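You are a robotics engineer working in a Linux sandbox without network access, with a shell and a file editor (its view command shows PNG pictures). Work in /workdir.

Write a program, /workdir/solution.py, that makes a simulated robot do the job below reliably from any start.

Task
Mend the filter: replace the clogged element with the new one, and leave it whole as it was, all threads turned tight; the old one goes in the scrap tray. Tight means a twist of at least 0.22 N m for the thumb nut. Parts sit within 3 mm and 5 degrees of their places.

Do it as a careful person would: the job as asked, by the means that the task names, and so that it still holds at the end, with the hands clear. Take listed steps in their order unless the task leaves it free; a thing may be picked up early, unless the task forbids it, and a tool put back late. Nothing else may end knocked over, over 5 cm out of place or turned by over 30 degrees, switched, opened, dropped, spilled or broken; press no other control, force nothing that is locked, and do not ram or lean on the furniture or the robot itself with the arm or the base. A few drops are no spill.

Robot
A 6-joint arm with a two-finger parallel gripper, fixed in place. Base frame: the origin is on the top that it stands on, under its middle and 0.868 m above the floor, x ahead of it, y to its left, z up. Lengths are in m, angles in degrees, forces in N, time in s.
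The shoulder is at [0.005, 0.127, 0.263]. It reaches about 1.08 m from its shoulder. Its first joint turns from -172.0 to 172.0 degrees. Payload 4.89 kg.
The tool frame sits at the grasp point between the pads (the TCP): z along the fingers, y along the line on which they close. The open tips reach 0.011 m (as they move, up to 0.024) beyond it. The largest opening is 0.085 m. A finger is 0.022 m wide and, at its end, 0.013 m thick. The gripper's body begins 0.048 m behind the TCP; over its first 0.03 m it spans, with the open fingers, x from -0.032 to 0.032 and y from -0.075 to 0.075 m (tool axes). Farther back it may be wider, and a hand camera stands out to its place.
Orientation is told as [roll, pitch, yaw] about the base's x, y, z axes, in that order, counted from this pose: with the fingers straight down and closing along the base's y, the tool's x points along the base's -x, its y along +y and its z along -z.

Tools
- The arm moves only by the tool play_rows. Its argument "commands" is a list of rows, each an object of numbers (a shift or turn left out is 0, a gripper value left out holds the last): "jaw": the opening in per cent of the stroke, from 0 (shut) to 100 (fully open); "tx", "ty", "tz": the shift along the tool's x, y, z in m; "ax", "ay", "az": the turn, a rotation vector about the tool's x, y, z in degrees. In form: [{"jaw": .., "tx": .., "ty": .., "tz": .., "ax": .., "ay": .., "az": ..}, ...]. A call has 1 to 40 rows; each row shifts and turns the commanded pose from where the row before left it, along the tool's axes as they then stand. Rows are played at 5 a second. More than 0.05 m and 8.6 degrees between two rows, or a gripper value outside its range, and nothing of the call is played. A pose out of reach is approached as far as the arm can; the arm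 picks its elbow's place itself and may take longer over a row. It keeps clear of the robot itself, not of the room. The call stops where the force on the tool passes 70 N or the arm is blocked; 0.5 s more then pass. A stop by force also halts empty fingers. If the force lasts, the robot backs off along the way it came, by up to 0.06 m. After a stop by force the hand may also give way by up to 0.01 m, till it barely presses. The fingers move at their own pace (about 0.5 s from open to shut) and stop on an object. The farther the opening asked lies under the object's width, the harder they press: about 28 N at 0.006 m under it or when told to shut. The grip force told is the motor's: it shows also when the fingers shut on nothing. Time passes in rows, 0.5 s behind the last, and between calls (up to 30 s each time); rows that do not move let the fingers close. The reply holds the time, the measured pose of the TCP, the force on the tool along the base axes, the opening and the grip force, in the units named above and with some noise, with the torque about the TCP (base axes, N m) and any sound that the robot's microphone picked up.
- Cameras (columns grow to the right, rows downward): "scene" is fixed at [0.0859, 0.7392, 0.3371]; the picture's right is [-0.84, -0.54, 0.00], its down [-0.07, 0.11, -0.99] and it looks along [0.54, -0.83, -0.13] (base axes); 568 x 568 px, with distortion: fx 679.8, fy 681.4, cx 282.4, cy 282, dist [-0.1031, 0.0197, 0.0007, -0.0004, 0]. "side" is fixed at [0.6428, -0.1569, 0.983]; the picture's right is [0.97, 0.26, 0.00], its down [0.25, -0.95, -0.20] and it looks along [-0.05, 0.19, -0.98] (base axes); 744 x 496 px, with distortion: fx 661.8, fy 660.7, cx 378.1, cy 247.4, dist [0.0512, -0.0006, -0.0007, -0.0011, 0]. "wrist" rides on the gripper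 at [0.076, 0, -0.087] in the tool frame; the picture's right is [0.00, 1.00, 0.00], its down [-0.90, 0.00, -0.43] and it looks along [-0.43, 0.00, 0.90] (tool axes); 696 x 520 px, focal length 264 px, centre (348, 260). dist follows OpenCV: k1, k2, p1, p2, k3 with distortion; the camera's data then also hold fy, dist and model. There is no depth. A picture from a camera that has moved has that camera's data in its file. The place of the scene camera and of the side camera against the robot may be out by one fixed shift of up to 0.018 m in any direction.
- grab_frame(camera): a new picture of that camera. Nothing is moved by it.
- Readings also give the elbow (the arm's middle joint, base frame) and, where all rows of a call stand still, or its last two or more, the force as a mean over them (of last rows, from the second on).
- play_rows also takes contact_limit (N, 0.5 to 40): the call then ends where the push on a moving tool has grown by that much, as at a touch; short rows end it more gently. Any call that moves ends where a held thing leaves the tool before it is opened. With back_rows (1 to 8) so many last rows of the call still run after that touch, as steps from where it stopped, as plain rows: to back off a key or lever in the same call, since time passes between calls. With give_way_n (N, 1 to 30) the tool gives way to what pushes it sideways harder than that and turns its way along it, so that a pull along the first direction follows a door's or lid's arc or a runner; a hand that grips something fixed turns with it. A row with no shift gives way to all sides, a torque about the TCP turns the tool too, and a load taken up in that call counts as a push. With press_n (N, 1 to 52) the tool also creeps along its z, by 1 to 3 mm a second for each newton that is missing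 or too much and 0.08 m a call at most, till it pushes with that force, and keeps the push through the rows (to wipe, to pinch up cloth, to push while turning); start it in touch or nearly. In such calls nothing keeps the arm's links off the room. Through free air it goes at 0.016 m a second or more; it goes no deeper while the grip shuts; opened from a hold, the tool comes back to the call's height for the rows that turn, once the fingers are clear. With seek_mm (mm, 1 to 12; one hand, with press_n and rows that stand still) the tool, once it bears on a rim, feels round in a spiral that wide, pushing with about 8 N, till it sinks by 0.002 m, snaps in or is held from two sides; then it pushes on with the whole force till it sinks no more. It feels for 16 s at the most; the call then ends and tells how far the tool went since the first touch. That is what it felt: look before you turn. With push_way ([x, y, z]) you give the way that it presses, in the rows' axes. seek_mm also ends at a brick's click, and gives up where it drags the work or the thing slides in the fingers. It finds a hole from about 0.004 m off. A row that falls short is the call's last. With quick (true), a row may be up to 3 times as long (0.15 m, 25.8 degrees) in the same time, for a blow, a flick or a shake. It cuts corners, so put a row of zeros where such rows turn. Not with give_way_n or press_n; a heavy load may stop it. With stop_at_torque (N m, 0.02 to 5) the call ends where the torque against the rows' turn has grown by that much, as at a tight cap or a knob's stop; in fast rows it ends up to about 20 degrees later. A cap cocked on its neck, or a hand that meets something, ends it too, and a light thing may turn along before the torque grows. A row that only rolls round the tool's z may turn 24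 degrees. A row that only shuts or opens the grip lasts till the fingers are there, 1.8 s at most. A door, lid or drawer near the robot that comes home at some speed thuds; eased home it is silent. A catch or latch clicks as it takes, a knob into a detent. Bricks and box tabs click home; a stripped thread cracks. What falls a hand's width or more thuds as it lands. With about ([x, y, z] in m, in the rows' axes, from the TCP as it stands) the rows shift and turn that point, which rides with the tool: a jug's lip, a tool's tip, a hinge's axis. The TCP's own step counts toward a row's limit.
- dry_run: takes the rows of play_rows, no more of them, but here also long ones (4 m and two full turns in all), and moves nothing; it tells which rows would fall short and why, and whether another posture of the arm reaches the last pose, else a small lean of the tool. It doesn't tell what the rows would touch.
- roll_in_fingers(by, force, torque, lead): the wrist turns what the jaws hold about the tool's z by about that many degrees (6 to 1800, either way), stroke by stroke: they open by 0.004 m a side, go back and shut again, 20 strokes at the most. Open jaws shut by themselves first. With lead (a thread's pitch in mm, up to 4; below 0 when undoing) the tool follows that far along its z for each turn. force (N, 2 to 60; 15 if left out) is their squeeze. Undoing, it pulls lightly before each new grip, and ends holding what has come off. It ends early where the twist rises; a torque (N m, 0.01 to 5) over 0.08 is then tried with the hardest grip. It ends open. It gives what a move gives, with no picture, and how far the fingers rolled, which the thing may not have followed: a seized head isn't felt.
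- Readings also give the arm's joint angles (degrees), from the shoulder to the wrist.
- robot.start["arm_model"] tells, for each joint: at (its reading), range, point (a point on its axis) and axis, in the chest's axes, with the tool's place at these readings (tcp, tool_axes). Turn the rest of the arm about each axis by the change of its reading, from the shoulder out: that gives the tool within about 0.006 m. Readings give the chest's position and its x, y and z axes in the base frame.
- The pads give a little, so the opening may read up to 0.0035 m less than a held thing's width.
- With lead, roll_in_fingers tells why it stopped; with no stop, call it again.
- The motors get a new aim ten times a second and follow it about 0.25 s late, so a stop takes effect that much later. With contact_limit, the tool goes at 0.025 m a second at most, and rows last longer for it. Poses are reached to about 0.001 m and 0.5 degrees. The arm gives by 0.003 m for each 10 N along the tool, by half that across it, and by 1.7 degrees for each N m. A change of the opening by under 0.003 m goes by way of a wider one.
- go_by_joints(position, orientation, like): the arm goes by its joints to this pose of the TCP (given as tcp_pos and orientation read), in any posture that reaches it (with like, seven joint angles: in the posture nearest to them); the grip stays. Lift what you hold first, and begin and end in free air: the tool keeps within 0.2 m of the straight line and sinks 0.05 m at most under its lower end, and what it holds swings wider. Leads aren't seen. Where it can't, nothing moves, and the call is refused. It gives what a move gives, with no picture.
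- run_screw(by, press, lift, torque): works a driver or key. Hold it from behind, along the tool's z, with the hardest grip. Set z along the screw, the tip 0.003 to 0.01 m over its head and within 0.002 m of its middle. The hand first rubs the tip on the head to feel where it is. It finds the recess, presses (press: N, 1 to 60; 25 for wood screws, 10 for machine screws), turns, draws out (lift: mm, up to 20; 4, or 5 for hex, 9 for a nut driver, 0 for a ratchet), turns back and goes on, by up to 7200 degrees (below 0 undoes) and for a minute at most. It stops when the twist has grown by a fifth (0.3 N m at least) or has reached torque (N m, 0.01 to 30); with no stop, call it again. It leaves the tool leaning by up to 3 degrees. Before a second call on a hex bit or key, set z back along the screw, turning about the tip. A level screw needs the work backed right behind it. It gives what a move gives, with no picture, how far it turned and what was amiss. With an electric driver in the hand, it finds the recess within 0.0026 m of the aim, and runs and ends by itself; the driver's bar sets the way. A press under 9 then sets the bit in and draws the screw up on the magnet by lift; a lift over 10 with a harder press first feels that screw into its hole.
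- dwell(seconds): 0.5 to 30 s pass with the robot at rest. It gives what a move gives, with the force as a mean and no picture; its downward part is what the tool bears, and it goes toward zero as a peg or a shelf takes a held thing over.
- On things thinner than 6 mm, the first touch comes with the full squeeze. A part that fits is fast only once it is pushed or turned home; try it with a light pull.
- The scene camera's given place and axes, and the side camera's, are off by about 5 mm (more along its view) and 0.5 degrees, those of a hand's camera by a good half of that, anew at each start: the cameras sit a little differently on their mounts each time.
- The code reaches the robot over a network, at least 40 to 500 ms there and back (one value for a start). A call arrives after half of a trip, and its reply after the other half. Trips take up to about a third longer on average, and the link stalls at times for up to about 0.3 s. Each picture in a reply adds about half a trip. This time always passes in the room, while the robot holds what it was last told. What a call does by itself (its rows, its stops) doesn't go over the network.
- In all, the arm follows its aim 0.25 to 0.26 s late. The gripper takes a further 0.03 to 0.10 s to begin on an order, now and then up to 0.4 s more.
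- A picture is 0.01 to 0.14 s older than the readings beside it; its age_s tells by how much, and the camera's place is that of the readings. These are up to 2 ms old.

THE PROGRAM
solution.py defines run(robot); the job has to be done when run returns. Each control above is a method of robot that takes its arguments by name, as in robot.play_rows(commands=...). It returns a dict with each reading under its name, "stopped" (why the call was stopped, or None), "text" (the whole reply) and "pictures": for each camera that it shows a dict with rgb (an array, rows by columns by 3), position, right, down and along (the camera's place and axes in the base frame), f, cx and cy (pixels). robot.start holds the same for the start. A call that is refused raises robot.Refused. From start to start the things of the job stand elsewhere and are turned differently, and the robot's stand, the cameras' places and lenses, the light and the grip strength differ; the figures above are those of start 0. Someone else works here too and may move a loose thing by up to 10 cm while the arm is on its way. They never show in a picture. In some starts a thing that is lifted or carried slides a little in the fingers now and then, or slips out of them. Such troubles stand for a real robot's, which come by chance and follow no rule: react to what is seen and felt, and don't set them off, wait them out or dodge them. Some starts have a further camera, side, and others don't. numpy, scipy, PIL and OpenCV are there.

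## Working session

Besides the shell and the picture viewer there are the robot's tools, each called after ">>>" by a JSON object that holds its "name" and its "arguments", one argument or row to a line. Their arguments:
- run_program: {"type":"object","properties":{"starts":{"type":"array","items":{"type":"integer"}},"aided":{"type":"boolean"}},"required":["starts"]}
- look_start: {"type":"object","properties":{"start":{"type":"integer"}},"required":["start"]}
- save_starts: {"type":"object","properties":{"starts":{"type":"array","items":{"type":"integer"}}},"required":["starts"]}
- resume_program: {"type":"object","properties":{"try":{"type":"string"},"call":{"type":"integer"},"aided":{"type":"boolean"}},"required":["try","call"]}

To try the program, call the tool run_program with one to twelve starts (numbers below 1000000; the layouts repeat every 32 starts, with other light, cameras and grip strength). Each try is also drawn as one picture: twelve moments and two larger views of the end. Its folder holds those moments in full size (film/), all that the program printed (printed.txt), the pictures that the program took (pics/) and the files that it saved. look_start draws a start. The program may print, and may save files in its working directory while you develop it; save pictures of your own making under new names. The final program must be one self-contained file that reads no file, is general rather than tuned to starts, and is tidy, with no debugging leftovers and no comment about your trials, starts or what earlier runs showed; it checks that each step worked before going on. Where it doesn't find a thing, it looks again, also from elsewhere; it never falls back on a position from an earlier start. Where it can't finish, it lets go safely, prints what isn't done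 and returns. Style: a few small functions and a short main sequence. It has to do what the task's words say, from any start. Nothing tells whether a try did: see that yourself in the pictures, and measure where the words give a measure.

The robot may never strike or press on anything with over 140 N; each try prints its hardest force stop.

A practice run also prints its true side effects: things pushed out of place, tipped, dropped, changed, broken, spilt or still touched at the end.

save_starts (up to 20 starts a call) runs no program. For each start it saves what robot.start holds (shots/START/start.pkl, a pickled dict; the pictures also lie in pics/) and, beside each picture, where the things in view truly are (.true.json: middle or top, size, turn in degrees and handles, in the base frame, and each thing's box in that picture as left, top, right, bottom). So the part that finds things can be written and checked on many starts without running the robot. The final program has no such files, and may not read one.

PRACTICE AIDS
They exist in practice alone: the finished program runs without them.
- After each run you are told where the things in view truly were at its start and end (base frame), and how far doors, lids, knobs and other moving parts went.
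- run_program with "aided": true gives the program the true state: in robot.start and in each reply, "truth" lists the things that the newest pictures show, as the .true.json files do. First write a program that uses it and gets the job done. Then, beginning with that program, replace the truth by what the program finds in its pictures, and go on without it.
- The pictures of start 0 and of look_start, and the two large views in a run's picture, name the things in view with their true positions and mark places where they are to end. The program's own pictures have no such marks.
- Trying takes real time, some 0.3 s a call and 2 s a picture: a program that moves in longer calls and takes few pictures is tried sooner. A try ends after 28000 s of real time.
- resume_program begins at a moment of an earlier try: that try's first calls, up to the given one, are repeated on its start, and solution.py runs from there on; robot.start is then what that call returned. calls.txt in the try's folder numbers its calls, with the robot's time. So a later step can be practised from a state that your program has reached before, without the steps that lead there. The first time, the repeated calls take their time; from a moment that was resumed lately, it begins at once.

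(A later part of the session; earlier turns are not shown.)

```bash
cd /workdir; cat dev/p5.py; cat dev/summ.py; cat tab.py; python tab.py
```

```text
H = {'thumb nut': 0.021, 'filter bowl': 0.066, 'element': 0.054, 'clogged element': 0.054}
G = {'thumb nut': 0.027, 'filter bowl': 0.060, 'element': 0.050, 'clogged element': 0.050}
OPEN = {'thumb nut': 65, 'filter bowl': 95, 'element': 75, 'clogged element': 75}
def pick(a, name, c):
    for k in range(3):
        q = a.pos(name); foot = q[2] - H[name] / 2
        l = lean_for(at(q, 0.2)); yaw = az(q)
        d = q - c
        if 0.02 < np.hypot(*d[:2]) < 0.14:
            t = (np.degrees(np.arctan2(-d[1], -d[0])) - yaw + 90) % 180 - 90
            if l < 6: yaw, l = yaw + t, 0
        R = down(yaw, l)
        a.go(at(a.cp, max(a.cp[2], 0.17)))
        a.go(at(q, max(0.17, foot + G[name] + 0.05)), R, jaw=OPEN[name]); a.snap('hover_' + name.split()[-1])
        if np.linalg.norm(a.pos(name) - q) > 0.003: log('   SHIFTED', name, a.pos(name) - q); continue
        a.go(at(q, foot + G[name] + 0.04), step=0.02); a.snap('near_' + name.split()[-1])
        if np.linalg.norm(a.pos(name) - q) > 0.003: log('   SHIFTED', name, a.pos(name) - q); continue
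        a.go(at(q, foot + G[name]), step=0.005, contact_limit=6)
        a.jaw(0)
        if a.last['finger_gap'] > 0.03: return
        a.jaw(OPEN[name])
    raise Lost('no pick')
def carry(a, name, q, foot, R=None):
    z = 0.13 + G[name]
    a.go(at(a.cp, z), step=0.02)
    a.go(at(q, z), R, step=0.025)
    if foot + G[name] + 0.012 < z - 0.05 and foot < 0.02: a.go(at(q, foot + G[name] + 0.015), step=0.02)
    a.snap('held_' + name.split()[-1])
    log('   ARRIVED', name, np.round(a.R.T @ (a.pos(name) - a.p) * 1000, 1), 'tilt', a.T[name]['tilt'])
    if foot > 0.02: a.go(a.cp + at(q - a.pos(name), 0))
    a.go(at(a.cp, foot + G[name] - 0.006), step=0.004, contact_limit=4)
    log('   foot now', a.T[name]['foot_top_z'], 'want', foot)
def leave(a, name):
    a.jaw(OPEN[name]); a.go(at(a.cp, 0.18), step=0.025)
def move(a, name, c, q, foot):
    for k in range(3):
        try:
            if a.last['grip_force'] < 5 or a.last['finger_gap'] < 0.01: pick(a, name, c)
            log('   GRIPPED', name, np.round(a.R.T @ (a.pos(name) - a.p) * 1000, 1))
            carry(a, name, q, foot); leave(a, name); return
        except Lost as e:
            log('LOST', name, e); a.call('dwell', seconds=2); a.snap('lost'); a.go(at(a.cp, 0.22), jaw=100); a.snap('lost'); a.snap('lost_scene', 'scene')
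            log('   NOW', a.T[name])
            if a.T[name]['tilt'] > 10: raise
def run(robot):
    a = Arm(robot); log('CAMS', list(robot.start['pictures']))
    try: job(a)
    except Lost as e:
        log('LOST', e); a.call('dwell', seconds=2); a.snap('lost'); a.go(at(a.cp, 0.25), jaw=100); a.snap('lost'); a.snap('lost_scene', 'scene')
def job(a):
    c = at(a.pos('thumb nut'), 0); y = np.radians(a.T['thumb nut']['yaw'])
    F = Rot.from_euler('z', y).as_matrix()
    r0 = np.hypot(a.p[0] - 0.06, a.p[1]); a0 = az(a.p); n = int(abs(az(c) - a0) / 15) + 1
    for i in range(1, n + 1):
        b = a0 + (az(c) - a0) * i / n
        a.go([0.06 + r0 * np.cos(np.radians(b)), r0 * np.sin(np.radians(b)), 0.33], down(b))
    a.snap('swung')
    a.go(at(c, 0.30), down(az(c), lean_for(at(c, 0.3)))); a.snap('over')
    for t, z in ((0, 0.2), (-85, 0.15), (0, 0.15), (85, 0.15)):
        a.go(at(c, z), down(az(c) + t), jaw=100); a.snap('cal')
    a.go(at(c, 0.15), down(az(c)), jaw=65)
    a.go(at(c, 0.133), step=0.01)
    a.roll(150 - a.last['joint angles'][-1])
    for i in range(10):
        a.jaw(0); a.roll(-300, -0.00104)
        if i >= 6:
            z0 = a.cp.copy()
            a.go(a.cp + 0.008 * UP, step=0.002, contact_limit=6)
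            if not a.last['stopped']: break
            a.go(z0)
        a.jaw(55); a.roll(300)
    a.go(at(c, 0.16), step=0.01)
    a.roll(-a.last['joint angles'][-1])
    taken = [a.pos('element')]
    def spot():
        C = [c + F @ [x, y, 0] for x, y in ((0.11, 0.06), (-0.11, 0.11), (0.11, -0.03), (0.2, 0.06), (0.2, -0.03), (-0.2, 0.11))]
        C = [q for q in C if lean_for(at(q, 0.2)) == 0]
        q = max(C, key=lambda q: min(0.09, *[np.hypot(*(q - t)[:2]) for t in taken])); taken.append(q); return q
    move(a, 'thumb nut', c, spot(), 0)
    move(a, 'filter bowl', c, spot(), 0)
    move(a, 'clogged element', c, a.pos('scrap tray'), 0.004)
    move(a, 'element', c, c, 0.04)
    move(a, 'filter bowl', c, c, 0.04)
    move(a, 'thumb nut', c, c, 0.1135); return
    a.jaw(55); a.snap('end'); return
    a.go(at(c, 0.139), down(az(c)))
    a.roll(-150 - a.last['joint angles'][-1])
    for i in range(6):
        a.jaw(0); a.roll(300, 0.00104, stop_at_torque=0.15)
        if a.last['stopped']: break
        a.jaw(55); a.roll(-300)
    a.jaw(55); a.roll(-a.last['joint angles'][-1])
    for i in range(2):
        if a.call('roll_in_fingers', by=900, lead=1.25, force=20, torque=0.33)['stopped']: break
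    a.sync(); a.go(at(c, 0.2)); a.snap('end')
import sys,glob,re,numpy as np
for d in sorted(glob.glob(f'runs/{sys.argv[1]}_*')):
    L=open(d+'/log.txt').read().split('\n'); print('==',d,L[0])
    held=None; last=''
    for i,l in enumerate(L):
        if l.startswith('play'): last=l
        v=re.search(r'\[([-\d. ]+)\]',l)
        if 'GRIPPED' in l: held=l.split('GRIPPED ')[1].split(' [')[0]; g=np.array(v.group(1).split(),float)
        if 'ARRIVED' in l:
            e=np.array(v.group(1).split(),float)-g
            if np.abs(e).max()>2 or int(l.split()[-1])>2: print('  slide',held,e.round(1),l.split()[-1])
        if 'foot now' in l:
            f=eval(l.split('now')[1].split('want')[0]); w=float(l.split()[-1])
            if abs(f[0]-w)>0.002: print('  ',held,l)
            held=None
        if 'MOVED' in l and (held is None or not l.split('MOVED ')[1].startswith(held)) and 'thumb nut' not in l: print('  ',l.strip()[:70],'| t',last.split()[2:6])
        if 'LOST' in l or 'SHIFTED' in l or 'NOW' in l: print('  ',l[:150], '|', last[:60] if 'LOST' in l else '')
import pickle, json, numpy as np, os
for i in range(32):
    s=pickle.load(open(f'shots/{i}/start.pkl','rb'))
    T={}
    for c in s['pictures']:
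        for t in json.load(open(f'shots/{i}/pics/000_{c}.true.json'))['things']: T[t['name']]=t
    b=T['filter bowl']; e=T['element']; tr=T['scrap tray']
    y=np.radians(b['yaw']); R=np.array([[np.cos(y),np.sin(y)],[-np.sin(y),np.cos(y)]])
    tp=tr.get('top',tr.get('centre'))
    de=R@(np.array(e['centre'][:2])-b['centre'][:2]); dt=R@(np.array(tp[:2])-b['centre'][:2])
    print(i,len(s['pictures']),'tcp',np.round(s['tcp_pos'],2),'bowl',b['centre'],b['yaw'],'el',de.round(3),'tray',dt.round(3),tp[2],tr['yaw'],tr['size'], 'r',np.hypot(*b['centre'][:2]).round(2),np.hypot(*tp[:2]).round(2),np.hypot(*e['centre'][:2]).round(2),'base',(R@-np.array(b['centre'][:2])).round(2), round(s['pictures']['wrist']['f']), s['joint angles'][1:5])
    if i in(2,9):
        for t in T.values(): print('    ',t)
0 3 tcp [0.51 0.34 0.32] bowl [0.7, -0.015, 0.073] 180.0 el [ 0.157 -0.032] tray [-0.17  -0.005] 0.004 180.0 [0.12, 0.09] r 0.7 0.87 0.54 base [ 0.7  -0.01] 264 [10.2, 0.0, 96.9, 107.0]
1 3 tcp [ 0.55 -0.13  0.31] bowl [0.484, -0.506, 0.073] 135.0 el [ 0.086 -0.045] tray [-0.17  -0.006] 0.004 135.0 [0.12, 0.09] r 0.7 0.87 0.62 base [ 0.7  -0.02] 264 [3.1, 0.0, 106.8, 109.9]
2 3 tcp [ 0.5  -0.37  0.34] bowl [0.65, 0.035, 0.073] -180.0 el [0.213 0.032] tray [-0.17  -0.005] 0.004 -180.0 [0.12, 0.09] r 0.65 0.82 0.44 base [0.65 0.03] 264 [10.7, 0.0, 93.7, 104.4]
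     {'name': 'element', 'centre': [0.437, 0.003, 0.027], 'size': [0.042, 0.04, 0.054], 'yaw': -120.0, 'tilt': 0, 'foot_top_z': [0.0, 0.054], 'box': [320, 215, 348, 244]}
     {'name': 'filter bowl', 'centre': [0.65, 0.035, 0.073], 'size': [0.056, 0.054, 0.066], 'yaw': -180.0, 'tilt': 0, 'foot_top_z': [0.04, 0.106], 'box': [420, 294, 459, 331]}
     {'name': 'thumb nut', 'centre': [0.65, 0.035, 0.116], 'size': [0.035, 0.033, 0.021], 'yaw': -180.0, 'tilt': 0, 'foot_top_z': [0.106, 0.127], 'box': [430, 300, 454, 324]}
     {'name': 'clogged element', 'centre': [0.65, 0.035, 0.067], 'size': [0.042, 0.04, 0.054], 'yaw': -180.0, 'tilt': 0, 'foot_top_z': [0.04, 0.094], 'box': [425, 300, 453, 326]}
     {'name': 'scrap tray', 'top': [0.82, 0.04, 0.004], 'size': [0.12, 0.09], 'yaw': -180.0}
     {'name': 'gauge lift lever', 'centre': [0.442, -0.371, 0.148], 'handles': [[0.438, -0.345, 0.148]], 'moves': 'turns', 'axis': [1.0, 0.0, 0.0], 'pivot': [0.446, -0.42, 0.148], 'now': -0.0, 'shut_open': [0.0, 50.0], 'box': [99, 373, 155, 428]}
     {'name': 'gauge plunger', 'centre': [0.49, -0.39, 0.069], 'moves': 'slides', 'axis': [0.0, 0.0, 1.0], 'now': -0.0, 'shut_open': [0.0, 0.026], 'box': [160, 420, 170, 426]}
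     {'name': 'emergency stop', 'centre': [0.667, -0.551, 0.1], 'handles': [[0.667, -0.546, 0.1]], 'moves': 'slides', 'axis': [0.0, -1.0, 0.0], 'now': 0.0, 'shut_open': [0.0, 0.008]}
     {'name': 'engraving bit', 'centre': [0.768, -0.41, 0.032], 'size': [0.008, 0.008, 0.052], 'yaw': -180.0, 'tilt': 0, 'foot_top_z': [0.006, 0.058]}
     {'name': 'chip brush', 'centre': [0.605, -0.225, 0.008], 'size': [0.22, 0.051, 0.017], 'yaw': -90.0, 'tilt': 0, 'foot_top_z': [0.0, 0.017], 'handles': [[0.605, -0.161, 0.008]], 'box': [237, 350, 354, 461]}
     {'name': 'sanding block', 'centre': [0.45, -0.18, 0.015], 'size': [0.11, 0.062, 0.03], 'yaw': -176.0, 'tilt': 0, 'foot_top_z': [0.0, 0.03], 'box': [218, 275, 294, 348]}
     {'name': 'bit block', 'centre': [0.72, -0.41, 0.012], 'size': [0.13, 0.04, 0.024], 'yaw': -180.0, 'tilt': 0, 'foot_top_z': [0.0, 0.024]}
     {'name': 'bench scale', 'centre': [0.27, -0.41, 0.009], 'size': [0.17, 0.22, 0.018], 'yaw': -180.0, 'tilt': 0, 'foot_top_z': [0.0, 0.018], 'box': [11, 246, 157, 407]}
     {'name': 'sponge', 'centre': [0.29, -0.18, 0.016], 'corners': [[0.25, -0.216, 0.003], [0.339, -0.203, 0.003], [0.33, -0.144, 0.017], [0.241, -0.157, 0.029]], 'top_z': 0.032, 'box': [157, 207, 227, 272]}
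3 3 tcp [0.44 0.11 0.33] bowl [0.6, -0.015, 0.073] -180.0 el [ 0.132 -0.02 ] tray [-0.17  -0.005] 0.004 -180.0 [0.12, 0.09] r 0.6 0.77 0.47 base [ 0.6  -0.02] 264 [-14.4, 0.0, 118.9, 104.5]
4 3 tcp [0.44 0.13 0.38] bowl [0.6, -0.015, 0.073] -180.0 el [0.175 0.025] tray [-0.17  -0.005] 0.004 -180.0 [0.12, 0.09] r 0.6 0.77 0.43 base [ 0.6  -0.02] 264 [-14.9, 0.0, 112.0, 97.1]
5 3 tcp [ 0.28 -0.51  0.34] bowl [0.484, -0.506, 0.073] 135.0 el [-0.048 -0.069] tray [-0.17  -0.006] 0.004 135.0 [0.12, 0.09] r 0.7 0.87 0.75 base [ 0.7  -0.02] 264 [7.7, 0.0, 97.2, 104.8]
6 3 tcp [0.31 0.5  0.37] bowl [0.015, 0.7, 0.073] -90.0 el [0.046 0.097] tray [-0.17  -0.005] 0.004 -90.0 [0.12, 0.09] r 0.7 0.87 0.66 base [ 0.7  -0.02] 264 [7.8, 0.0, 93.3, 101.1]
7 3 tcp [ 0.54 -0.16  0.39] bowl [0.555, -0.506, 0.073] 135.0 el [0.133 0.088] tray [-0.17  -0.006] 0.004 135.0 [0.12, 0.09] r 0.75 0.92 0.62 base [0.75 0.03] 264 [0.0, 0.0, 98.6, 98.5]
8 3 tcp [0.51 0.3  0.36] bowl [0.7, 0.085, 0.073] -180.0 el [0.124 0.02 ] tray [-0.17  -0.005] 0.004 -180.0 [0.12, 0.09] r 0.71 0.87 0.58 base [0.7  0.08] 264 [5.4, 0.0, 96.8, 102.2]
9 3 tcp [0.55 0.1  0.33] bowl [0.8, 0.015, 0.073] 0.0 el [ 0.243 -0.04 ] tray [-0.17  -0.005] 0.011 0.0 [0.13, 0.1, 0.022] r 0.8 0.63 1.04 base [-0.8  -0.02] 264 [1.6, 0.0, 106.0, 107.6]
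     {'name': 'element', 'centre': [1.043, -0.025, 0.027], 'size': [0.042, 0.04, 0.054], 'yaw': 21.0, 'tilt': 0, 'foot_top_z': [0.0, 0.054], 'box': [331, 117, 356, 150]}
     {'name': 'filter bowl', 'centre': [0.8, 0.015, 0.073], 'size': [0.056, 0.054, 0.066], 'yaw': 0.0, 'tilt': 0, 'foot_top_z': [0.04, 0.106], 'box': [350, 245, 386, 285]}
     {'name': 'thumb nut', 'centre': [0.8, 0.015, 0.116], 'size': [0.035, 0.033, 0.021], 'yaw': 0.0, 'tilt': 0, 'foot_top_z': [0.106, 0.127], 'box': [356, 249, 379, 272]}
     {'name': 'clogged element', 'centre': [0.8, 0.015, 0.067], 'size': [0.042, 0.04, 0.054], 'yaw': 0.0, 'tilt': 0, 'foot_top_z': [0.04, 0.094], 'box': [356, 255, 381, 280]}
     {'name': 'scrap tray', 'centre': [0.63, 0.01, 0.011], 'size': [0.13, 0.1, 0.022], 'yaw': 0.0, 'tilt': 0, 'foot_top_z': [0.0, 0.022], 'box': [366, 319, 448, 412]}
     {'name': 'engraved plate', 'centre': [0.615, 0.25, 0.008], 'size': [0.06, 0.12, 0.007], 'yaw': 1.0, 'tilt': 0, 'foot_top_z': [0.004, 0.011], 'box': [232, 395, 313, 457]}
     {'name': 'black plate', 'centre': [0.335, 0.25, 0.008], 'size': [0.06, 0.12, 0.007], 'yaw': 1.0, 'tilt': 0, 'foot_top_z': [0.004, 0.011]}
     {'name': 'outfeed tray', 'centre': [0.69, 0.25, 0.007], 'size': [0.235, 0.15, 0.014], 'yaw': 0.0, 'tilt': 0, 'foot_top_z': [0.0, 0.014], 'box': [194, 300, 323, 468]}
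     {'name': 'infeed tray', 'centre': [0.41, 0.25, 0.007], 'size': [0.235, 0.15, 0.014], 'yaw': 0.0, 'tilt': 0, 'foot_top_z': [0.0, 0.014], 'box': [245, 463, 329, 500]}
10 3 tcp [ 0.43 -0.3   0.3 ] bowl [0.7, -0.015, 0.073] -180.0 el [ 0.158 -0.053] tray [-0.17  -0.005] 0.004 -180.0 [0.12, 0.09] r 0.7 0.87 0.54 base [ 0.7  -0.02] 264 [-1.0, 0.0, 112.2, 111.2]
11 3 tcp [0.42 0.2  0.31] bowl [0.8, 0.015, 0.073] 0.0 el [ 0.057 -0.086] tray [-0.17  -0.005] 0.011 0.0 [0.13, 0.1, 0.022] r 0.8 0.63 0.86 base [-0.8  -0.02] 264 [-10.5, 0.0, 120.1, 109.6]
12 3 tcp [0.45 0.19 0.34] bowl [0.7, 0.085, 0.073] -180.0 el [ 0.175 -0.038] tray [-0.17  -0.005] 0.004 -180.0 [0.12, 0.09] r 0.71 0.87 0.54 base [0.7  0.08] 264 [-8.5, 0.0, 113.3, 104.9]
13 3 tcp [0.43 0.35 0.4 ] bowl [0.8, 0.015, 0.073] 0.0 el [0.211 0.01 ] tray [-0.17  -0.005] 0.004 0.0 [0.12, 0.09] r 0.8 0.63 1.01 base [-0.8  -0.02] 264 [1.1, 0.0, 95.9, 97.0]
14 3 tcp [ 0.46 -0.15  0.37] bowl [0.6, -0.015, 0.073] -180.0 el [0.147 0.026] tray [-0.17  -0.005] 0.004 -180.0 [0.12, 0.09] r 0.6 0.77 0.45 base [ 0.6  -0.02] 264 [-11.9, 0.0, 111.7, 99.9]
15 3 tcp [ 0.5  -0.26  0.35] bowl [0.8, 0.015, 0.073] 0.0 el [0.237 0.024] tray [-0.17  -0.005] 0.004 0.0 [0.12, 0.09] r 0.8 0.63 1.04 base [-0.8  -0.02] 264 [1.2, 0.0, 102.5, 103.7]
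16 3 tcp [ 0.53 -0.26  0.33] bowl [0.8, 0.015, 0.073] 0.0 el [ 0.21  -0.021] tray [-0.17  -0.005] 0.011 0.0 [0.13, 0.1, 0.022] r 0.8 0.63 1.01 base [-0.8  -0.02] 264 [6.5, 0.0, 100.2, 106.7]
17 3 tcp [ 0.53 -0.2   0.35] bowl [0.8, 0.015, 0.073] 0.0 el [0.116 0.104] tray [-0.17  -0.005] 0.011 0.0 [0.13, 0.1, 0.022] r 0.8 0.63 0.92 base [-0.8  -0.02] 264 [0.7, 0.0, 102.8, 103.6]
18 3 tcp [0.55 0.12 0.28] bowl [0.8, 0.015, 0.073] 0.0 el [-0.063 -0.09 ] tray [-0.17  -0.005] 0.011 0.0 [0.13, 0.1, 0.022] r 0.8 0.63 0.74 base [-0.8  -0.02] 264 [3.7, 0.0, 110.9, 114.6]
19 3 tcp [0.56 0.1  0.37] bowl [0.7, 0.085, 0.073] 180.0 el [0.187 0.055] tray [-0.17  -0.005] 0.004 180.0 [0.12, 0.09] r 0.71 0.87 0.51 base [0.7  0.09] 264 [0.8, 0.0, 100.0, 100.8]
20 3 tcp [ 0.18 -0.58  0.38] bowl [0.414, -0.435, 0.073] 135.0 el [0.024 0.107] tray [-0.17  -0.004] 0.004 135.0 [0.12, 0.09] r 0.6 0.77 0.59 base [ 0.6  -0.01] 264 [11.6, 0.0, 86.1, 97.8]
21 3 tcp [0.55 0.11 0.28] bowl [0.8, 0.015, 0.073] 0.0 el [0.114 0.055] tray [-0.17  -0.005] 0.011 0.0 [0.13, 0.1, 0.022] r 0.8 0.63 0.92 base [-0.8  -0.02] 264 [3.7, 0.0, 110.9, 114.6]
22 3 tcp [0.42 0.37 0.39] bowl [0.8, 0.015, 0.073] 0.0 el [0.211 0.066] tray [-0.17  -0.005] 0.004 0.0 [0.12, 0.09] r 0.8 0.63 1.01 base [-0.8  -0.02] 264 [1.5, 0.0, 96.6, 98.1]
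23 3 tcp [ 0.47 -0.12  0.36] bowl [0.7, 0.085, 0.073] -180.0 el [0.11  0.007] tray [-0.17  -0.005] 0.004 -180.0 [0.12, 0.09] r 0.71 0.87 0.6 base [0.7  0.08] 264 [-10.2, 0.0, 111.8, 101.7]
24 3 tcp [ 0.51 -0.09  0.32] bowl [0.6, -0.015, 0.073] -180.0 el [0.161 0.034] tray [-0.17  -0.005] 0.011 -180.0 [0.13, 0.1, 0.022] r 0.6 0.77 0.44 base [ 0.6  -0.02] 264 [-4.7, 0.0, 112.5, 107.9]
25 3 tcp [ 0.51 -0.33  0.32] bowl [0.6, 0.085, 0.073] -180.0 el [0.129 0.05 ] tray [-0.17  -0.005] 0.004 -180.0 [0.12, 0.09] r 0.61 0.78 0.47 base [0.6  0.08] 264 [8.7, 0.0, 99.8, 108.5]
26 3 tcp [ 0.45 -0.12  0.38] bowl [0.484, -0.506, 0.073] 135.0 el [0.106 0.071] tray [-0.17  -0.006] 0.004 135.0 [0.12, 0.09] r 0.7 0.87 0.6 base [ 0.7  -0.02] 264 [-14.5, 0.0, 112.3, 97.8]
27 3 tcp [ 0.21 -0.54  0.37] bowl [0.414, -0.435, 0.073] 135.0 el [0.144 0.011] tray [-0.17  -0.004] 0.004 135.0 [0.12, 0.09] r 0.6 0.77 0.46 base [ 0.6  -0.01] 264 [7.6, 0.0, 93.6, 101.2]
28 3 tcp [-0.1   0.51  0.33] bowl [0.015, 0.7, 0.073] -90.0 el [0.133 0.035] tray [-0.17  -0.005] 0.004 -90.0 [0.12, 0.09] r 0.7 0.87 0.57 base [ 0.7  -0.02] 264 [5.9, 0.0, 101.2, 107.1]
29 3 tcp [0.55 0.13 0.28] bowl [0.8, 0.015, 0.073] 0.0 el [0.13  0.117] tray [-0.17  -0.005] 0.011 0.0 [0.13, 0.1, 0.022] r 0.8 0.63 0.94 base [-0.8  -0.02] 264 [3.7, 0.0, 110.9, 114.6]
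30 3 tcp [-0.12  0.52  0.32] bowl [0.015, 0.7, 0.073] -90.0 el [0.264 0.034] tray [-0.17  -0.005] 0.004 -90.0 [0.12, 0.09] r 0.7 0.87 0.44 base [ 0.7  -0.02] 264 [8.0, 0.0, 99.8, 107.8]
31 3 tcp [0.31 0.3  0.35] bowl [0.015, 0.7, 0.073] -90.0 el [ 0.151 -0.015] tray [-0.17  -0.005] 0.004 -90.0 [0.12, 0.09] r 0.7 0.87 0.55 base [ 0.7  -0.02] 264 [-15.6, 0.0, 117.7, 102.1]
```

View /workdir/start0/pics/000_scene.png

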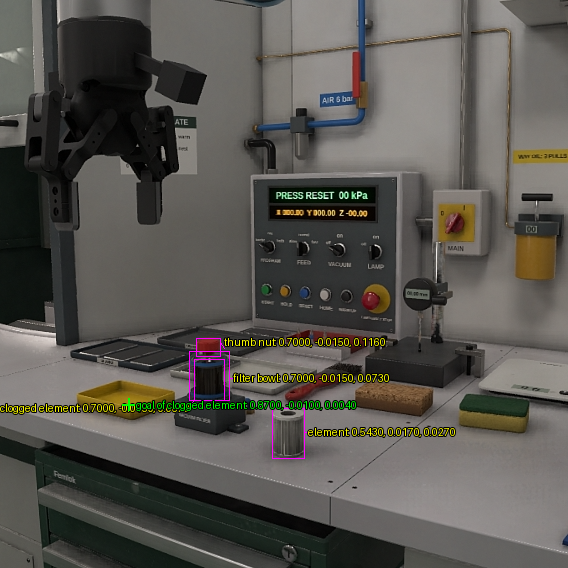

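```bash
cd /workdir; ls runs/010_start34 runs/010_start47; cat dev/show.sh; cat runs/010_start47/log.txt | cut -c1-300 | head -20; python -c "
import pickle
s=pickle.load(open('shots/0/start.pkl','rb'))
print(s['arm_model'])
for k,v in s['pictures'].items(): print(k,{a:b for a,b in v.items() if a!='rgb'})
"
```

```text
runs/010_start34:
calls.txt
film
film.png
log.txt
pics
printed.txt
s01_swung.pkl
s02_over.pkl
s03_cal.pkl
s04_cal.pkl
s05_cal.pkl
s06_cal.pkl
s07_held_nut.pkl
s08_hover_bowl.pkl
s09_near_bowl.pkl
s10_held_bowl.pkl
s11_hover_element.pkl
s12_near_element.pkl
s13_held_element.pkl
s14_hover_element.pkl
s15_near_element.pkl
s16_held_element.pkl
s17_hover_bowl.pkl
s18_near_bowl.pkl
s19_lost.pkl
s20_lost.pkl
s21_lost_scene.pkl
s22_hover_bowl.pkl
s23_near_bowl.pkl
s24_held_bowl.pkl
s25_hover_nut.pkl
s26_near_nut.pkl
s27_held_nut.pkl
solution.py

runs/010_start47:
calls.txt
film
film.png
log.txt
pics
printed.txt
s01_lost.pkl
s02_lost.pkl
s03_lost_scene.pkl
solution.py
#!/bin/bash
grep -v '^dict' $1/printed.txt | sed 's/orientation/o/; s/finger_gap/gap/; s/play_rows//; s/tcp_pos/p/; s/the force on the tool changed by as much as was asked.*/CONTACT/; s/grip_force/gf/; s/mean force/mf/' | cut -c1-${2:-260}
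CAMS ['scene', 'wrist', 'side']
play  3 1.5 [0.4659, 0.1767, 0.3315] [0.2, 0.1, 24.0] F [-0.3, -0.1, 0.6] T [0.02, -0.03, -0.03] 0.0853 0.1 [5.8, -7.2, 0.0, 113.7, 106.4, 89.6, -18.2]   
play  3 3.1 [0.492, 0.0964, 0.3311] [0.2, -0.1, 12.5] F [0.4, -0.6, 0.3] T [0.04, 0.01, 0.02] 0.0853 0.1 [-5.3, -7.4, 0.0, 114.0, 106.6, 89.7, -17.8]   
play  3 4.7 [0.4996, 0.0365, 0.3277] [-0.1, -0.2, 4.8] F [-1.2, 0.2, -0.8] T [-0.01, 0.0, 0.03] 0.0853 0.1 [-13.0, -7.5, 0.0, 114.4, 107.1, 90.0, -17.9]   stopped in row 3: the arm was blocked; the commanded pose is now the measured one
LOST stopped in row 3: the arm was blocked; the commanded pose is now the measured one
dwel {'seconds': 2} 0 7.6 [0.4996, 0.0368, 0.3277] [-0.2, -0.2, 4.9] F [0.04, 0.11, 0.01] T [-0.01, 0.03, 0.01] 0.0853 0.1 [-12.9, -7.5, 0.0, 114.4, 107.1, 90.0, -17.9]   
play  2 9.4 [0.4998, 0.0356, 0.2545] [-0.1, -0.2, 4.9] F [0.5, -0.6, 0.9] T [-0.01, 0.0, 0.04] 0.0853 0.0 [-13.1, -3.0, 0.0, 122.1, 119.3, 90.0, -18.1]   Traceback (most recent call last):
  File "<string>", line 4, in <module>
    print(s['arm_model'])
          ~^^^^^^^^^^^^^
KeyError: 'arm_model'
```

View /workdir/runs/010_start47/film.png

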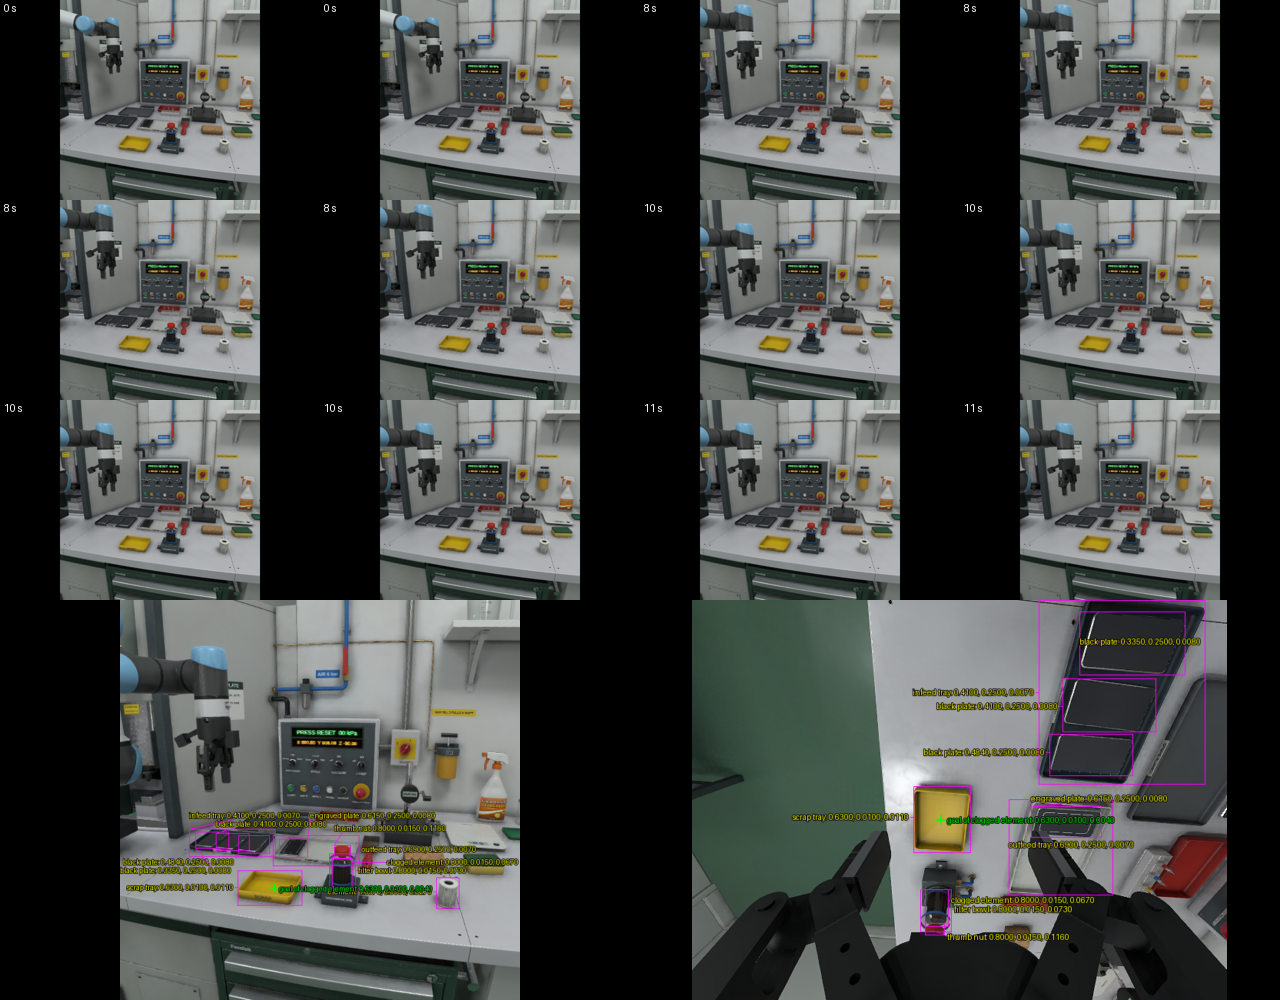

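```bash
cd /workdir; ls runs/010_start47/film runs/010_start47/pics; cat runs/010_start47/printed.txt | head; for s in 43 45 48 49 50 54; do echo $s; grep -m5 '^play' runs/010_start$s/log.txt | cut -c1-220; done; cat runs/008_start11/log.txt | head -5 | cut -c1-260; cat runs/009_start11/printed.txt | cut -c1-300 | head -30
```

```text
runs/010_start47/film:
00_0s.png
01_0s.png
02_8s.png
03_8s.png
04_8s.png
05_8s.png
06_10s.png
07_10s.png
08_10s.png
09_10s.png
10_11s.png
11_11s.png

runs/010_start47/pics:
000_scene.json
000_scene.png
000_side.json
000_side.png
000_wrist.json
000_wrist.png
006_wrist.json
006_wrist.png
008_wrist.json
008_wrist.png
009_scene.json
009_scene.png
43
play  3 1.4 [0.5501, -0.0859, 0.33] [-0.1, 0.0, -9.9] F [-0.1, 0.3, 0.9] T [-0.05, 0.0, -0.01] 0.0851 0.2 [-25.4, 0.6, 0.0, 106.6, 107.3, 90.1, -15.5]   
play  3 2.7 [0.5575, 0.0096, 0.3287] [0.0, 0.0, 1.2] F [0.1, -0.7, 0.0] T [0.01, -0.01, -0.03] 0.0851 0.0 [-14.5, 0.6, 0.0, 106.7, 107.3, 90.0, -15.7]   
play  7 5.5 [0.7992, 0.0143, 0.3012] [0.1, -0.1, 1.1] F [0.3, 0.0, 0.3] T [0.0, 0.02, 0.04] 0.0851 0.0 [-9.3, 34.6, 0.0, 65.7, 100.3, 89.9, -10.5]   
play  3 7.5 [0.7991, 0.0142, 0.2002] [0.1, 0.0, 1.1] F [0.5, -0.2, 0.3] T [0.01, 0.01, 0.01] 0.0851 0.0 [-9.3, 38.8, 0.0, 74.0, 112.9, 89.9, -10.5]   
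play  11 10.5 [0.8004, 0.0165, 0.1489] [-0.3, 0.2, -83.8] F [-0.3, 0.1, 0.1] T [0.01, 0.0, 0.0] 0.0851 0.0 [-9.3, 42.0, 0.0, 76.6, 118.3, 89.9, 74.5]   
45
play  5 1.8 [0.5458, -0.3522, 0.3287] [-0.4, 0.0, -36.1] F [0.0, -0.2, -0.2] T [0.0, -0.03, 0.02] 0.0852 0.0 [-48.7, 14.7, 0.0, 90.6, 105.2, 90.3, -12.6]   
play  4 3.2 [0.6104, -0.2378, 0.3294] [-0.1, 0.2, -23.2] F [-0.2, -0.3, -1.2] T [-0.01, -0.01, 0.0] 0.0852 0.1 [-36.3, 14.6, 0.0, 90.6, 105.1, 90.1, -13.0]   
play  4 4.8 [0.6481, -0.1173, 0.3291] [0.3, 0.0, -11.1] F [-0.2, 1.3, 0.0] T [0.01, 0.0, -0.01] 0.0852 0.0 [-24.2, 14.4, 0.0, 90.8, 105.1, 89.7, -13.2]   
play  4 6.2 [0.6593, 0.0132, 0.3284] [-0.2, 0.2, 1.4] F [-0.7, 1.2, 0.4] T [-0.02, 0.01, 0.03] 0.0852 0.0 [-11.5, 14.6, 0.0, 90.5, 104.9, 90.2, -12.8]   
play  4 7.8 [0.799, 0.016, 0.3012] [0.1, 0.1, 1.2] F [0.7, -0.1, -0.4] T [-0.03, 0.0, 0.05] 0.0852 0.1 [-9.2, 34.8, 0.0, 65.2, 99.7, 90.0, -10.4]   
48
play  3 1.3 [0.5299, 0.1234, 0.3313] [0.2, -0.2, 14.8] F [0.3, -0.3, -0.8] T [-0.02, 0.04, -0.01] 0.0854 0.1 [-1.5, -1.2, 0.0, 108.2, 107.1, 89.8, -16.3]   
play  3 2.7 [0.5451, 0.0094, 0.3316] [0.0, 0.1, 1.1] F [0.1, -0.9, 0.3] T [-0.02, -0.01, -0.01] 0.0854 0.0 [-15.0, -1.1, 0.0, 108.1, 106.8, 90.0, -16.1]   
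play  7 5.1 [0.798, 0.0142, 0.2992] [-0.1, 0.2, 1.2] F [-1.0, 0.4, 0.9] T [-0.02, -0.04, 0.01] 0.0854 0.1 [-9.3, 34.6, 0.0, 65.8, 100.2, 90.1, -10.4]   
play  3 6.6 [0.8002, 0.0143, 0.1993] [-0.1, 0.1, 1.2] F [-0.3, 0.1, 0.6] T [0.03, 0.01, -0.03] 0.0854 0.1 [-9.3, 38.9, 0.0, 73.8, 112.6, 90.1, -10.4]   
play  11 9.7 [0.7987, 0.0148, 0.1508] [-0.3, -0.3, -83.9] F [0.3, -0.1, 0.4] T [-0.03, 0.0, 0.03] 0.0854 0.1 [-9.2, 41.8, 0.0, 76.7, 118.5, 90.4, 74.7]   
49
play  4 1.7 [0.5464, 0.2131, 0.3284] [0.1, 0.1, 23.5] F [-1.7, 0.1, -0.8] T [0.02, -0.03, -0.01] 0.085 0.0 [9.1, 5.2, 0.0, 101.8, 106.9, 90.0, -14.4]   
play  3 3.0 [0.5766, 0.1118, 0.3314] [0.0, -0.1, 12.4] F [-0.7, -0.5, 0.0] T [-0.01, 0.01, 0.02] 0.085 0.0 [-2.5, 4.8, 0.0, 101.9, 106.8, 90.0, -14.9]   
play  3 4.2 [0.5872, 0.0098, 0.3303] [0.3, 0.3, 1.0] F [-0.1, 0.0, -0.1] T [0.0, 0.0, 0.0] 0.085 0.0 [-13.8, 4.9, 0.0, 101.8, 106.4, 89.9, -14.9]   
play  6 6.4 [0.7985, 0.0161, 0.3001] [-0.1, 0.4, 1.1] F [-0.3, 0.5, 0.1] T [-0.03, -0.03, -0.03] 0.085 0.1 [-9.2, 34.8, 0.0, 65.3, 99.9, 90.2, -10.3]   
play  3 8.0 [0.7988, 0.0155, 0.2011] [-0.2, -0.3, 1.2] F [-0.8, -1.0, -0.1] T [0.02, -0.01, 0.01] 0.085 0.0 [-9.3, 38.6, 0.0, 74.3, 113.3, 90.2, -10.4]   
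50
play  4 1.5 [0.5145, 0.2398, 0.3291] [0.5, 0.1, 28.0] F [-0.8, 0.0, -0.7] T [-0.02, 0.0, -0.02] 0.0848 0.1 [12.5, 2.9, 0.0, 104.2, 106.9, 89.5, -15.5]   
play  3 2.8 [0.5583, 0.1297, 0.3303] [0.1, 0.0, 14.9] F [-0.5, 1.2, -0.3] T [0.01, -0.04, 0.0] 0.0848 0.0 [-0.5, 3.0, 0.0, 104.0, 106.9, 89.9, -15.4]   
play  3 4.0 [0.5716, 0.009, 0.3318] [0.1, -0.1, 1.2] F [-0.4, 0.0, -1.2] T [-0.04, 0.0, 0.0] 0.0848 0.1 [-14.1, 2.5, 0.0, 104.5, 107.2, 89.9, -15.2]   
play  6 6.0 [0.8, 0.0159, 0.2999] [-0.2, 0.0, 1.1] F [-0.2, -0.8, -0.1] T [0.0, -0.03, 0.03] 0.0848 0.1 [-9.2, 34.7, 0.0, 65.7, 100.5, 90.2, -10.3]   
play  3 7.3 [0.8008, 0.0153, 0.2006] [-0.2, -0.1, 1.2] F [-0.1, -0.6, -0.4] T [0.05, 0.04, 0.01] 0.0848 0.1 [-9.2, 38.9, 0.0, 73.9, 113.0, 90.2, -10.3]   
54
play  2 1.2 [0.5608, 0.0097, 0.327] [-0.1, 0.3, 0.9] F [-1.1, -0.1, 0.3] T [0.0, -0.02, -0.01] 0.0854 0.0 [-14.4, 1.2, 0.0, 106.6, 107.7, 90.1, -15.2]   
play  7 4.0 [0.8003, 0.0157, 0.2995] [0.0, 0.1, 1.2] F [-0.2, 0.3, 0.2] T [0.0, 0.0, 0.0] 0.0854 0.1 [-9.3, 34.8, 0.0, 65.5, 100.2, 90.0, -10.6]   
play  3 5.8 [0.7983, 0.0149, 0.2016] [0.1, 0.0, 1.2] F [-0.5, -1.1, 0.1] T [-0.02, 0.04, 0.03] 0.0854 0.0 [-9.4, 38.5, 0.0, 74.4, 112.9, 89.9, -10.7]   
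play  11 9.3 [0.7995, 0.0171, 0.1492] [0.0, 0.1, -83.8] F [-0.9, -0.1, -0.1] T [0.0, 0.01, 0.0] 0.0854 0.1 [-9.1, 41.9, 0.0, 76.7, 118.5, 89.9, 74.6]   
play  11 12.8 [0.8005, 0.0143, 0.1494] [0.1, 0.2, 1.1] F [-0.5, 0.1, 0.3] T [-0.02, 0.0, 0.01] 0.0854 0.0 [-9.3, 42.1, 0.0, 76.5, 118.4, 89.8, -10.4]   
Traceback (most recent call last):
  File "solution.py", line 78, in run
    a.go(p0 + (np.array([0.8, 0.015, 0.3]) - p0) * i / 11)
    ~~~~^^^^^^^^^^^^^^^^^^^^^^^^^^^^^^^^^^^^^^^^^^^^^^^^^^
  File "solution.py", line 54, in go
    if 'changed by as much' not in s.last['stopped']: s.sync(); raise Lost(s.last['stopped'])
                                                                ^^^^^^^^^^^^^^^^^^^^^^^^^^^^^
<run_path>.Lost: stopped in row 1: the arm was blocked; the commanded pose is now the measured onecat: runs/008_start11/log.txt: No such file or directory
```

```bash
cd /workdir; python -c "
import cv2,json
a=[cv2.imread('runs/010_start47/pics/'+n) for n in ('000_scene.png','009_scene.png','000_side.png')]
import numpy as np
H=max(x.shape[0] for x in a)
cv2.imwrite('/tmp/v.png',np.hstack([np.pad(x,((0,H-x.shape[0]),(0,0),(0,0))) for x in a]))
for n in ('000_scene','000_side'): print(json.load(open('runs/010_start47/pics/'+n+'.json')))
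"; cat runs/010_start47/calls.txt | cut -c1-200; cat runs/009_start11/log.txt | cut -c1-220; cat runs/008_start11/printed.txt | head -5 | cut -c1-300
```

```text
{'position': [0.8924, -0.6517, 0.4192], 'right': [0.974, 0.2267, 0.0], 'down': [0.0615, -0.2642, -0.9625], 'along': [-0.2182, 0.9375, -0.2712], 'f': 466.2, 'cx': 282.4, 'cy': 282.0, 'fy': 467.3, 'dist': [-0.1031, 0.0197, 0.0007, -0.0004, 0], 'model': 'radial', 'age_s': 0.086}
{'position': [0.7119, 0.0002, 1.0127], 'right': [0.9947, -0.1027, 0.0], 'down': [-0.1018, -0.986, -0.1317], 'along': [0.0135, 0.1311, -0.9913], 'f': 655.4, 'cx': 378.1, 'cy': 247.4, 'fy': 654.3, 'dist': [0.0512, -0.0006, -0.0007, -0.0011, 0], 'model': 'radial', 'age_s': 0.052}
1 1.5 s play_rows
2 3.1 s play_rows
3 4.7 s play_rows
4 7.6 s dwell
5 7.9 s grab_frame
6 9.4 s play_rows
7 9.8 s grab_frame
8 10.4 s grab_frame
play  11 3.1 [0.6386, 0.0846, 0.3039] [0.3, 0.5, 0.4] F [-0.7, -0.7, 0.4] T [0.0, 0.03, -0.01] 0.0849 0.1 [-5.0, 13.7, 0.0, 95.5, 108.8, 89.7, -5.6]   stopped in row 8: the arm was blocked (upper arm on something outside
LOST stopped in row 8: the arm was blocked (upper arm on something outside); the commanded pose is now the measured one
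play  13 7.1 [0.4194, 0.2044, 0.3062] [0.0, -0.2, 0.2] F [0.0, 0.2, -0.1] T [0.0, 0.02, 0.0] 0.0849 0.1 [10.8, -10.7, 0.0, 120.4, 109.9, 90.0, 10.8]   
play  22 11.5 [0.6259, 0.0898, 0.3048] [0.3, 0.0, 0.6] F [0.9, 0.0, -0.3] T [-0.01, -0.05, -0.02] 0.0849 0.1 [-4.5, 12.0, 0.0, 97.6, 109.6, 89.8, -5.1]   stopped in row 14: the arm was blocked; the commanded pose is now 
LOST stopped in row 14: the arm was blocked; the commanded pose is now the measured one
play  12 15.3 [0.419, 0.2055, 0.3064] [0.0, -0.2, 0.1] F [-0.5, 0.3, 0.4] T [-0.02, -0.04, -0.01] 0.0849 0.1 [10.8, -10.6, 0.0, 120.3, 109.9, 90.0, 10.8]   
play  11 18.4 [0.6269, 0.0889, 0.3051] [-0.1, -0.1, 0.0] F [0.3, 0.3, 0.7] T [0.01, 0.04, -0.02] 0.0849 0.0 [-4.6, 12.0, 0.0, 97.6, 109.6, 90.1, -4.6]   stopped in row 8: the arm was blocked; the commanded pose is now th
LOST stopped in row 8: the arm was blocked; the commanded pose is now the measured one
play  12 22.2 [0.419, 0.2041, 0.3089] [-0.2, -0.2, 0.0] F [-0.5, 0.7, -0.6] T [0.03, -0.03, -0.03] 0.0849 0.0 [10.9, -10.7, 0.0, 120.1, 109.5, 90.2, 10.9]   
play  15 25.8 [0.6354, 0.0866, 0.3068] [0.1, -0.1, 0.6] F [0.2, -0.3, -1.3] T [-0.04, -0.02, -0.01] 0.0849 0.1 [-4.8, 13.1, 0.0, 95.9, 109.1, 90.0, -5.5]   stopped in row 10: the arm was blocked; the commanded pose is no
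LOST stopped in row 10: the arm was blocked; the commanded pose is now the measured one
play  13 29.8 [0.4199, 0.2025, 0.3089] [-0.2, -0.3, 0.2] F [0.8, -0.1, 0.3] T [0.03, -0.02, 0.0] 0.0849 0.0 [10.6, -10.7, 0.0, 120.2, 109.7, 90.2, 10.5]   
play  1 30.9 [0.4562, 0.1869, 0.3077] [0.1, -0.1, 0.2] F [-0.3, -0.8, 0.3] T [0.02, 0.0, -0.01] 0.0849 0.0 [7.4, -7.0, 0.0, 117.2, 110.3, 90.0, 7.3]   
play  1 32.0 [0.4895, 0.1695, 0.3074] [0.1, -0.1, 0.1] F [0.6, 0.8, 0.6] T [0.0, 0.03, 0.01] 0.0849 0.0 [4.7, -3.4, 0.0, 113.9, 110.6, 90.0, 4.5]   
play  1 33.1 [0.5251, 0.1541, 0.3063] [0.1, -0.1, 0.1] F [0.0, -0.1, -0.1] T [-0.01, 0.06, -0.04] 0.0849 0.1 [2.4, 0.6, 0.0, 110.3, 110.9, 90.0, 2.3]   
play  1 34.2 [0.5585, 0.1362, 0.3045] [0.1, -0.1, 0.2] F [0.6, 0.1, 0.4] T [0.01, 0.06, -0.02] 0.0849 0.1 [0.3, 4.5, 0.0, 106.5, 111.0, 90.0, 0.2]   
play  1 35.2 [0.5915, 0.1202, 0.3038] [0.1, -0.1, 0.2] F [0.4, 0.4, 0.1] T [0.02, -0.02, 0.0] 0.0849 0.1 [-1.6, 8.2, 0.0, 102.3, 110.7, 90.0, -1.8]   
play  1 36.3 [0.6265, 0.1014, 0.3028] [0.1, 0.0, 0.2] F [0.8, -0.1, 0.3] T [-0.01, -0.01, -0.02] 0.0849 0.0 [-3.3, 12.4, 0.0, 97.5, 109.9, 90.0, -3.4]   
play  1 37.6 [0.6422, 0.091, 0.3047] [0.0, -0.2, 0.1] F [-1.1, -0.3, 1.0] T [0.02, -0.02, 0.01] 0.0849 0.2 [-4.1, 14.2, 0.0, 95.1, 109.4, 90.1, -4.3]   stopped in row 1: the arm was blocked; the commanded pose is now the
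      MOVED black plate [0.484, 0.25, 0.008] yaw 0.0 tilt 0 in tool mm [-63.9  45.3 299.7]
      MOVED black plate [0.335, 0.25, 0.008] yaw 1.0 tilt 0 in tool mm [ 85.1  45.1 299.5]
      MOVED scrap tray [0.63, 0.01, 0.011] yaw 0.0 tilt 0 in tool mm [-210.3 -194.4  297. ]
play  11 3.0 [0.6224, 0.0934, 0.3044] [0.2, 0.7, 0.4] F [-0.7, -0.6, 0.4] T [-0.01, 0.03, -0.01] 0.0849 0.1   stopped in row 8: the arm was blocked; the commanded pose is now the measured one
      MOVED scrap tray [0.63, 0.01, 0.004] yaw 0.0 tilt None in tool mm [-10.7 -84.5 300. ]
```

View /tmp/v.png

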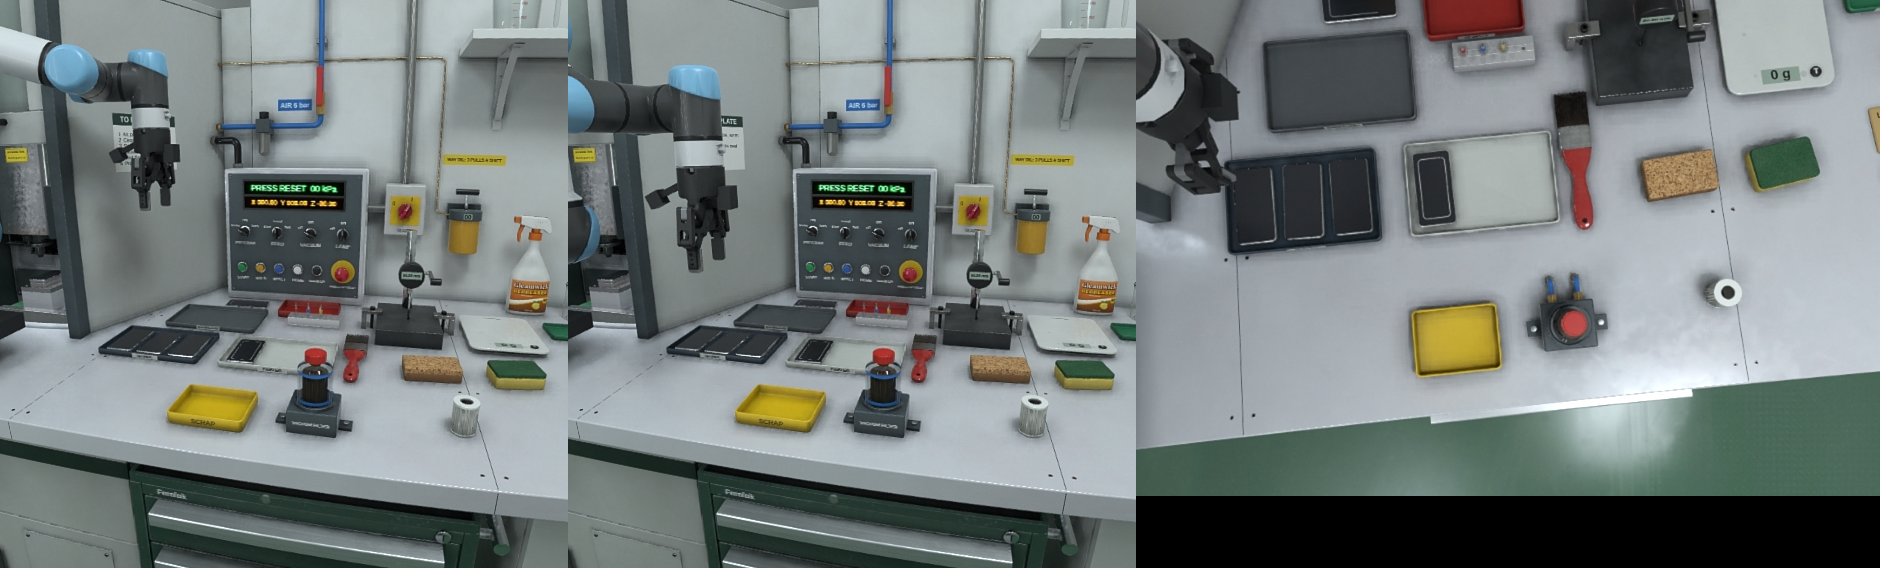

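```bash
cd /workdir; cat > dev/mont.py <<'E'
import sys,pickle,cv2,numpy as np
def mont(ims,cols=3,s=1.0,out='/tmp/v.png'):
    ims=[cv2.resize(i,None,fx=s,fy=s,interpolation=cv2.INTER_AREA if s<1 else cv2.INTER_CUBIC) for i in ims]
    H=max(i.shape[0] for i in ims);W=max(i.shape[1] for i in ims)
    ims=[np.pad(i,((0,H-i.shape[0]),(0,W-i.shape[1]),(0,0))) for i in ims]
    while len(ims)%cols: ims.append(np.zeros_like(ims[0]))
    cv2.imwrite(out,np.vstack([np.hstack(ims[i:i+cols]) for i in range(0,len(ims),cols)])[...,::-1])
if __name__=='__main__':
    mont([pickle.load(open(f,'rb'))['pic']['rgb'] for f in sys.argv[3:]],int(sys.argv[1]),float(sys.argv[2]))
E
d=runs/010_start34; python dev/mont.py 3 0.9 $d/s01* $d/s02* $d/s03* $d/s07* $d/s08* $d/s10* $d/s11* $d/s14* $d/s16*
```

```text
(no output)
```

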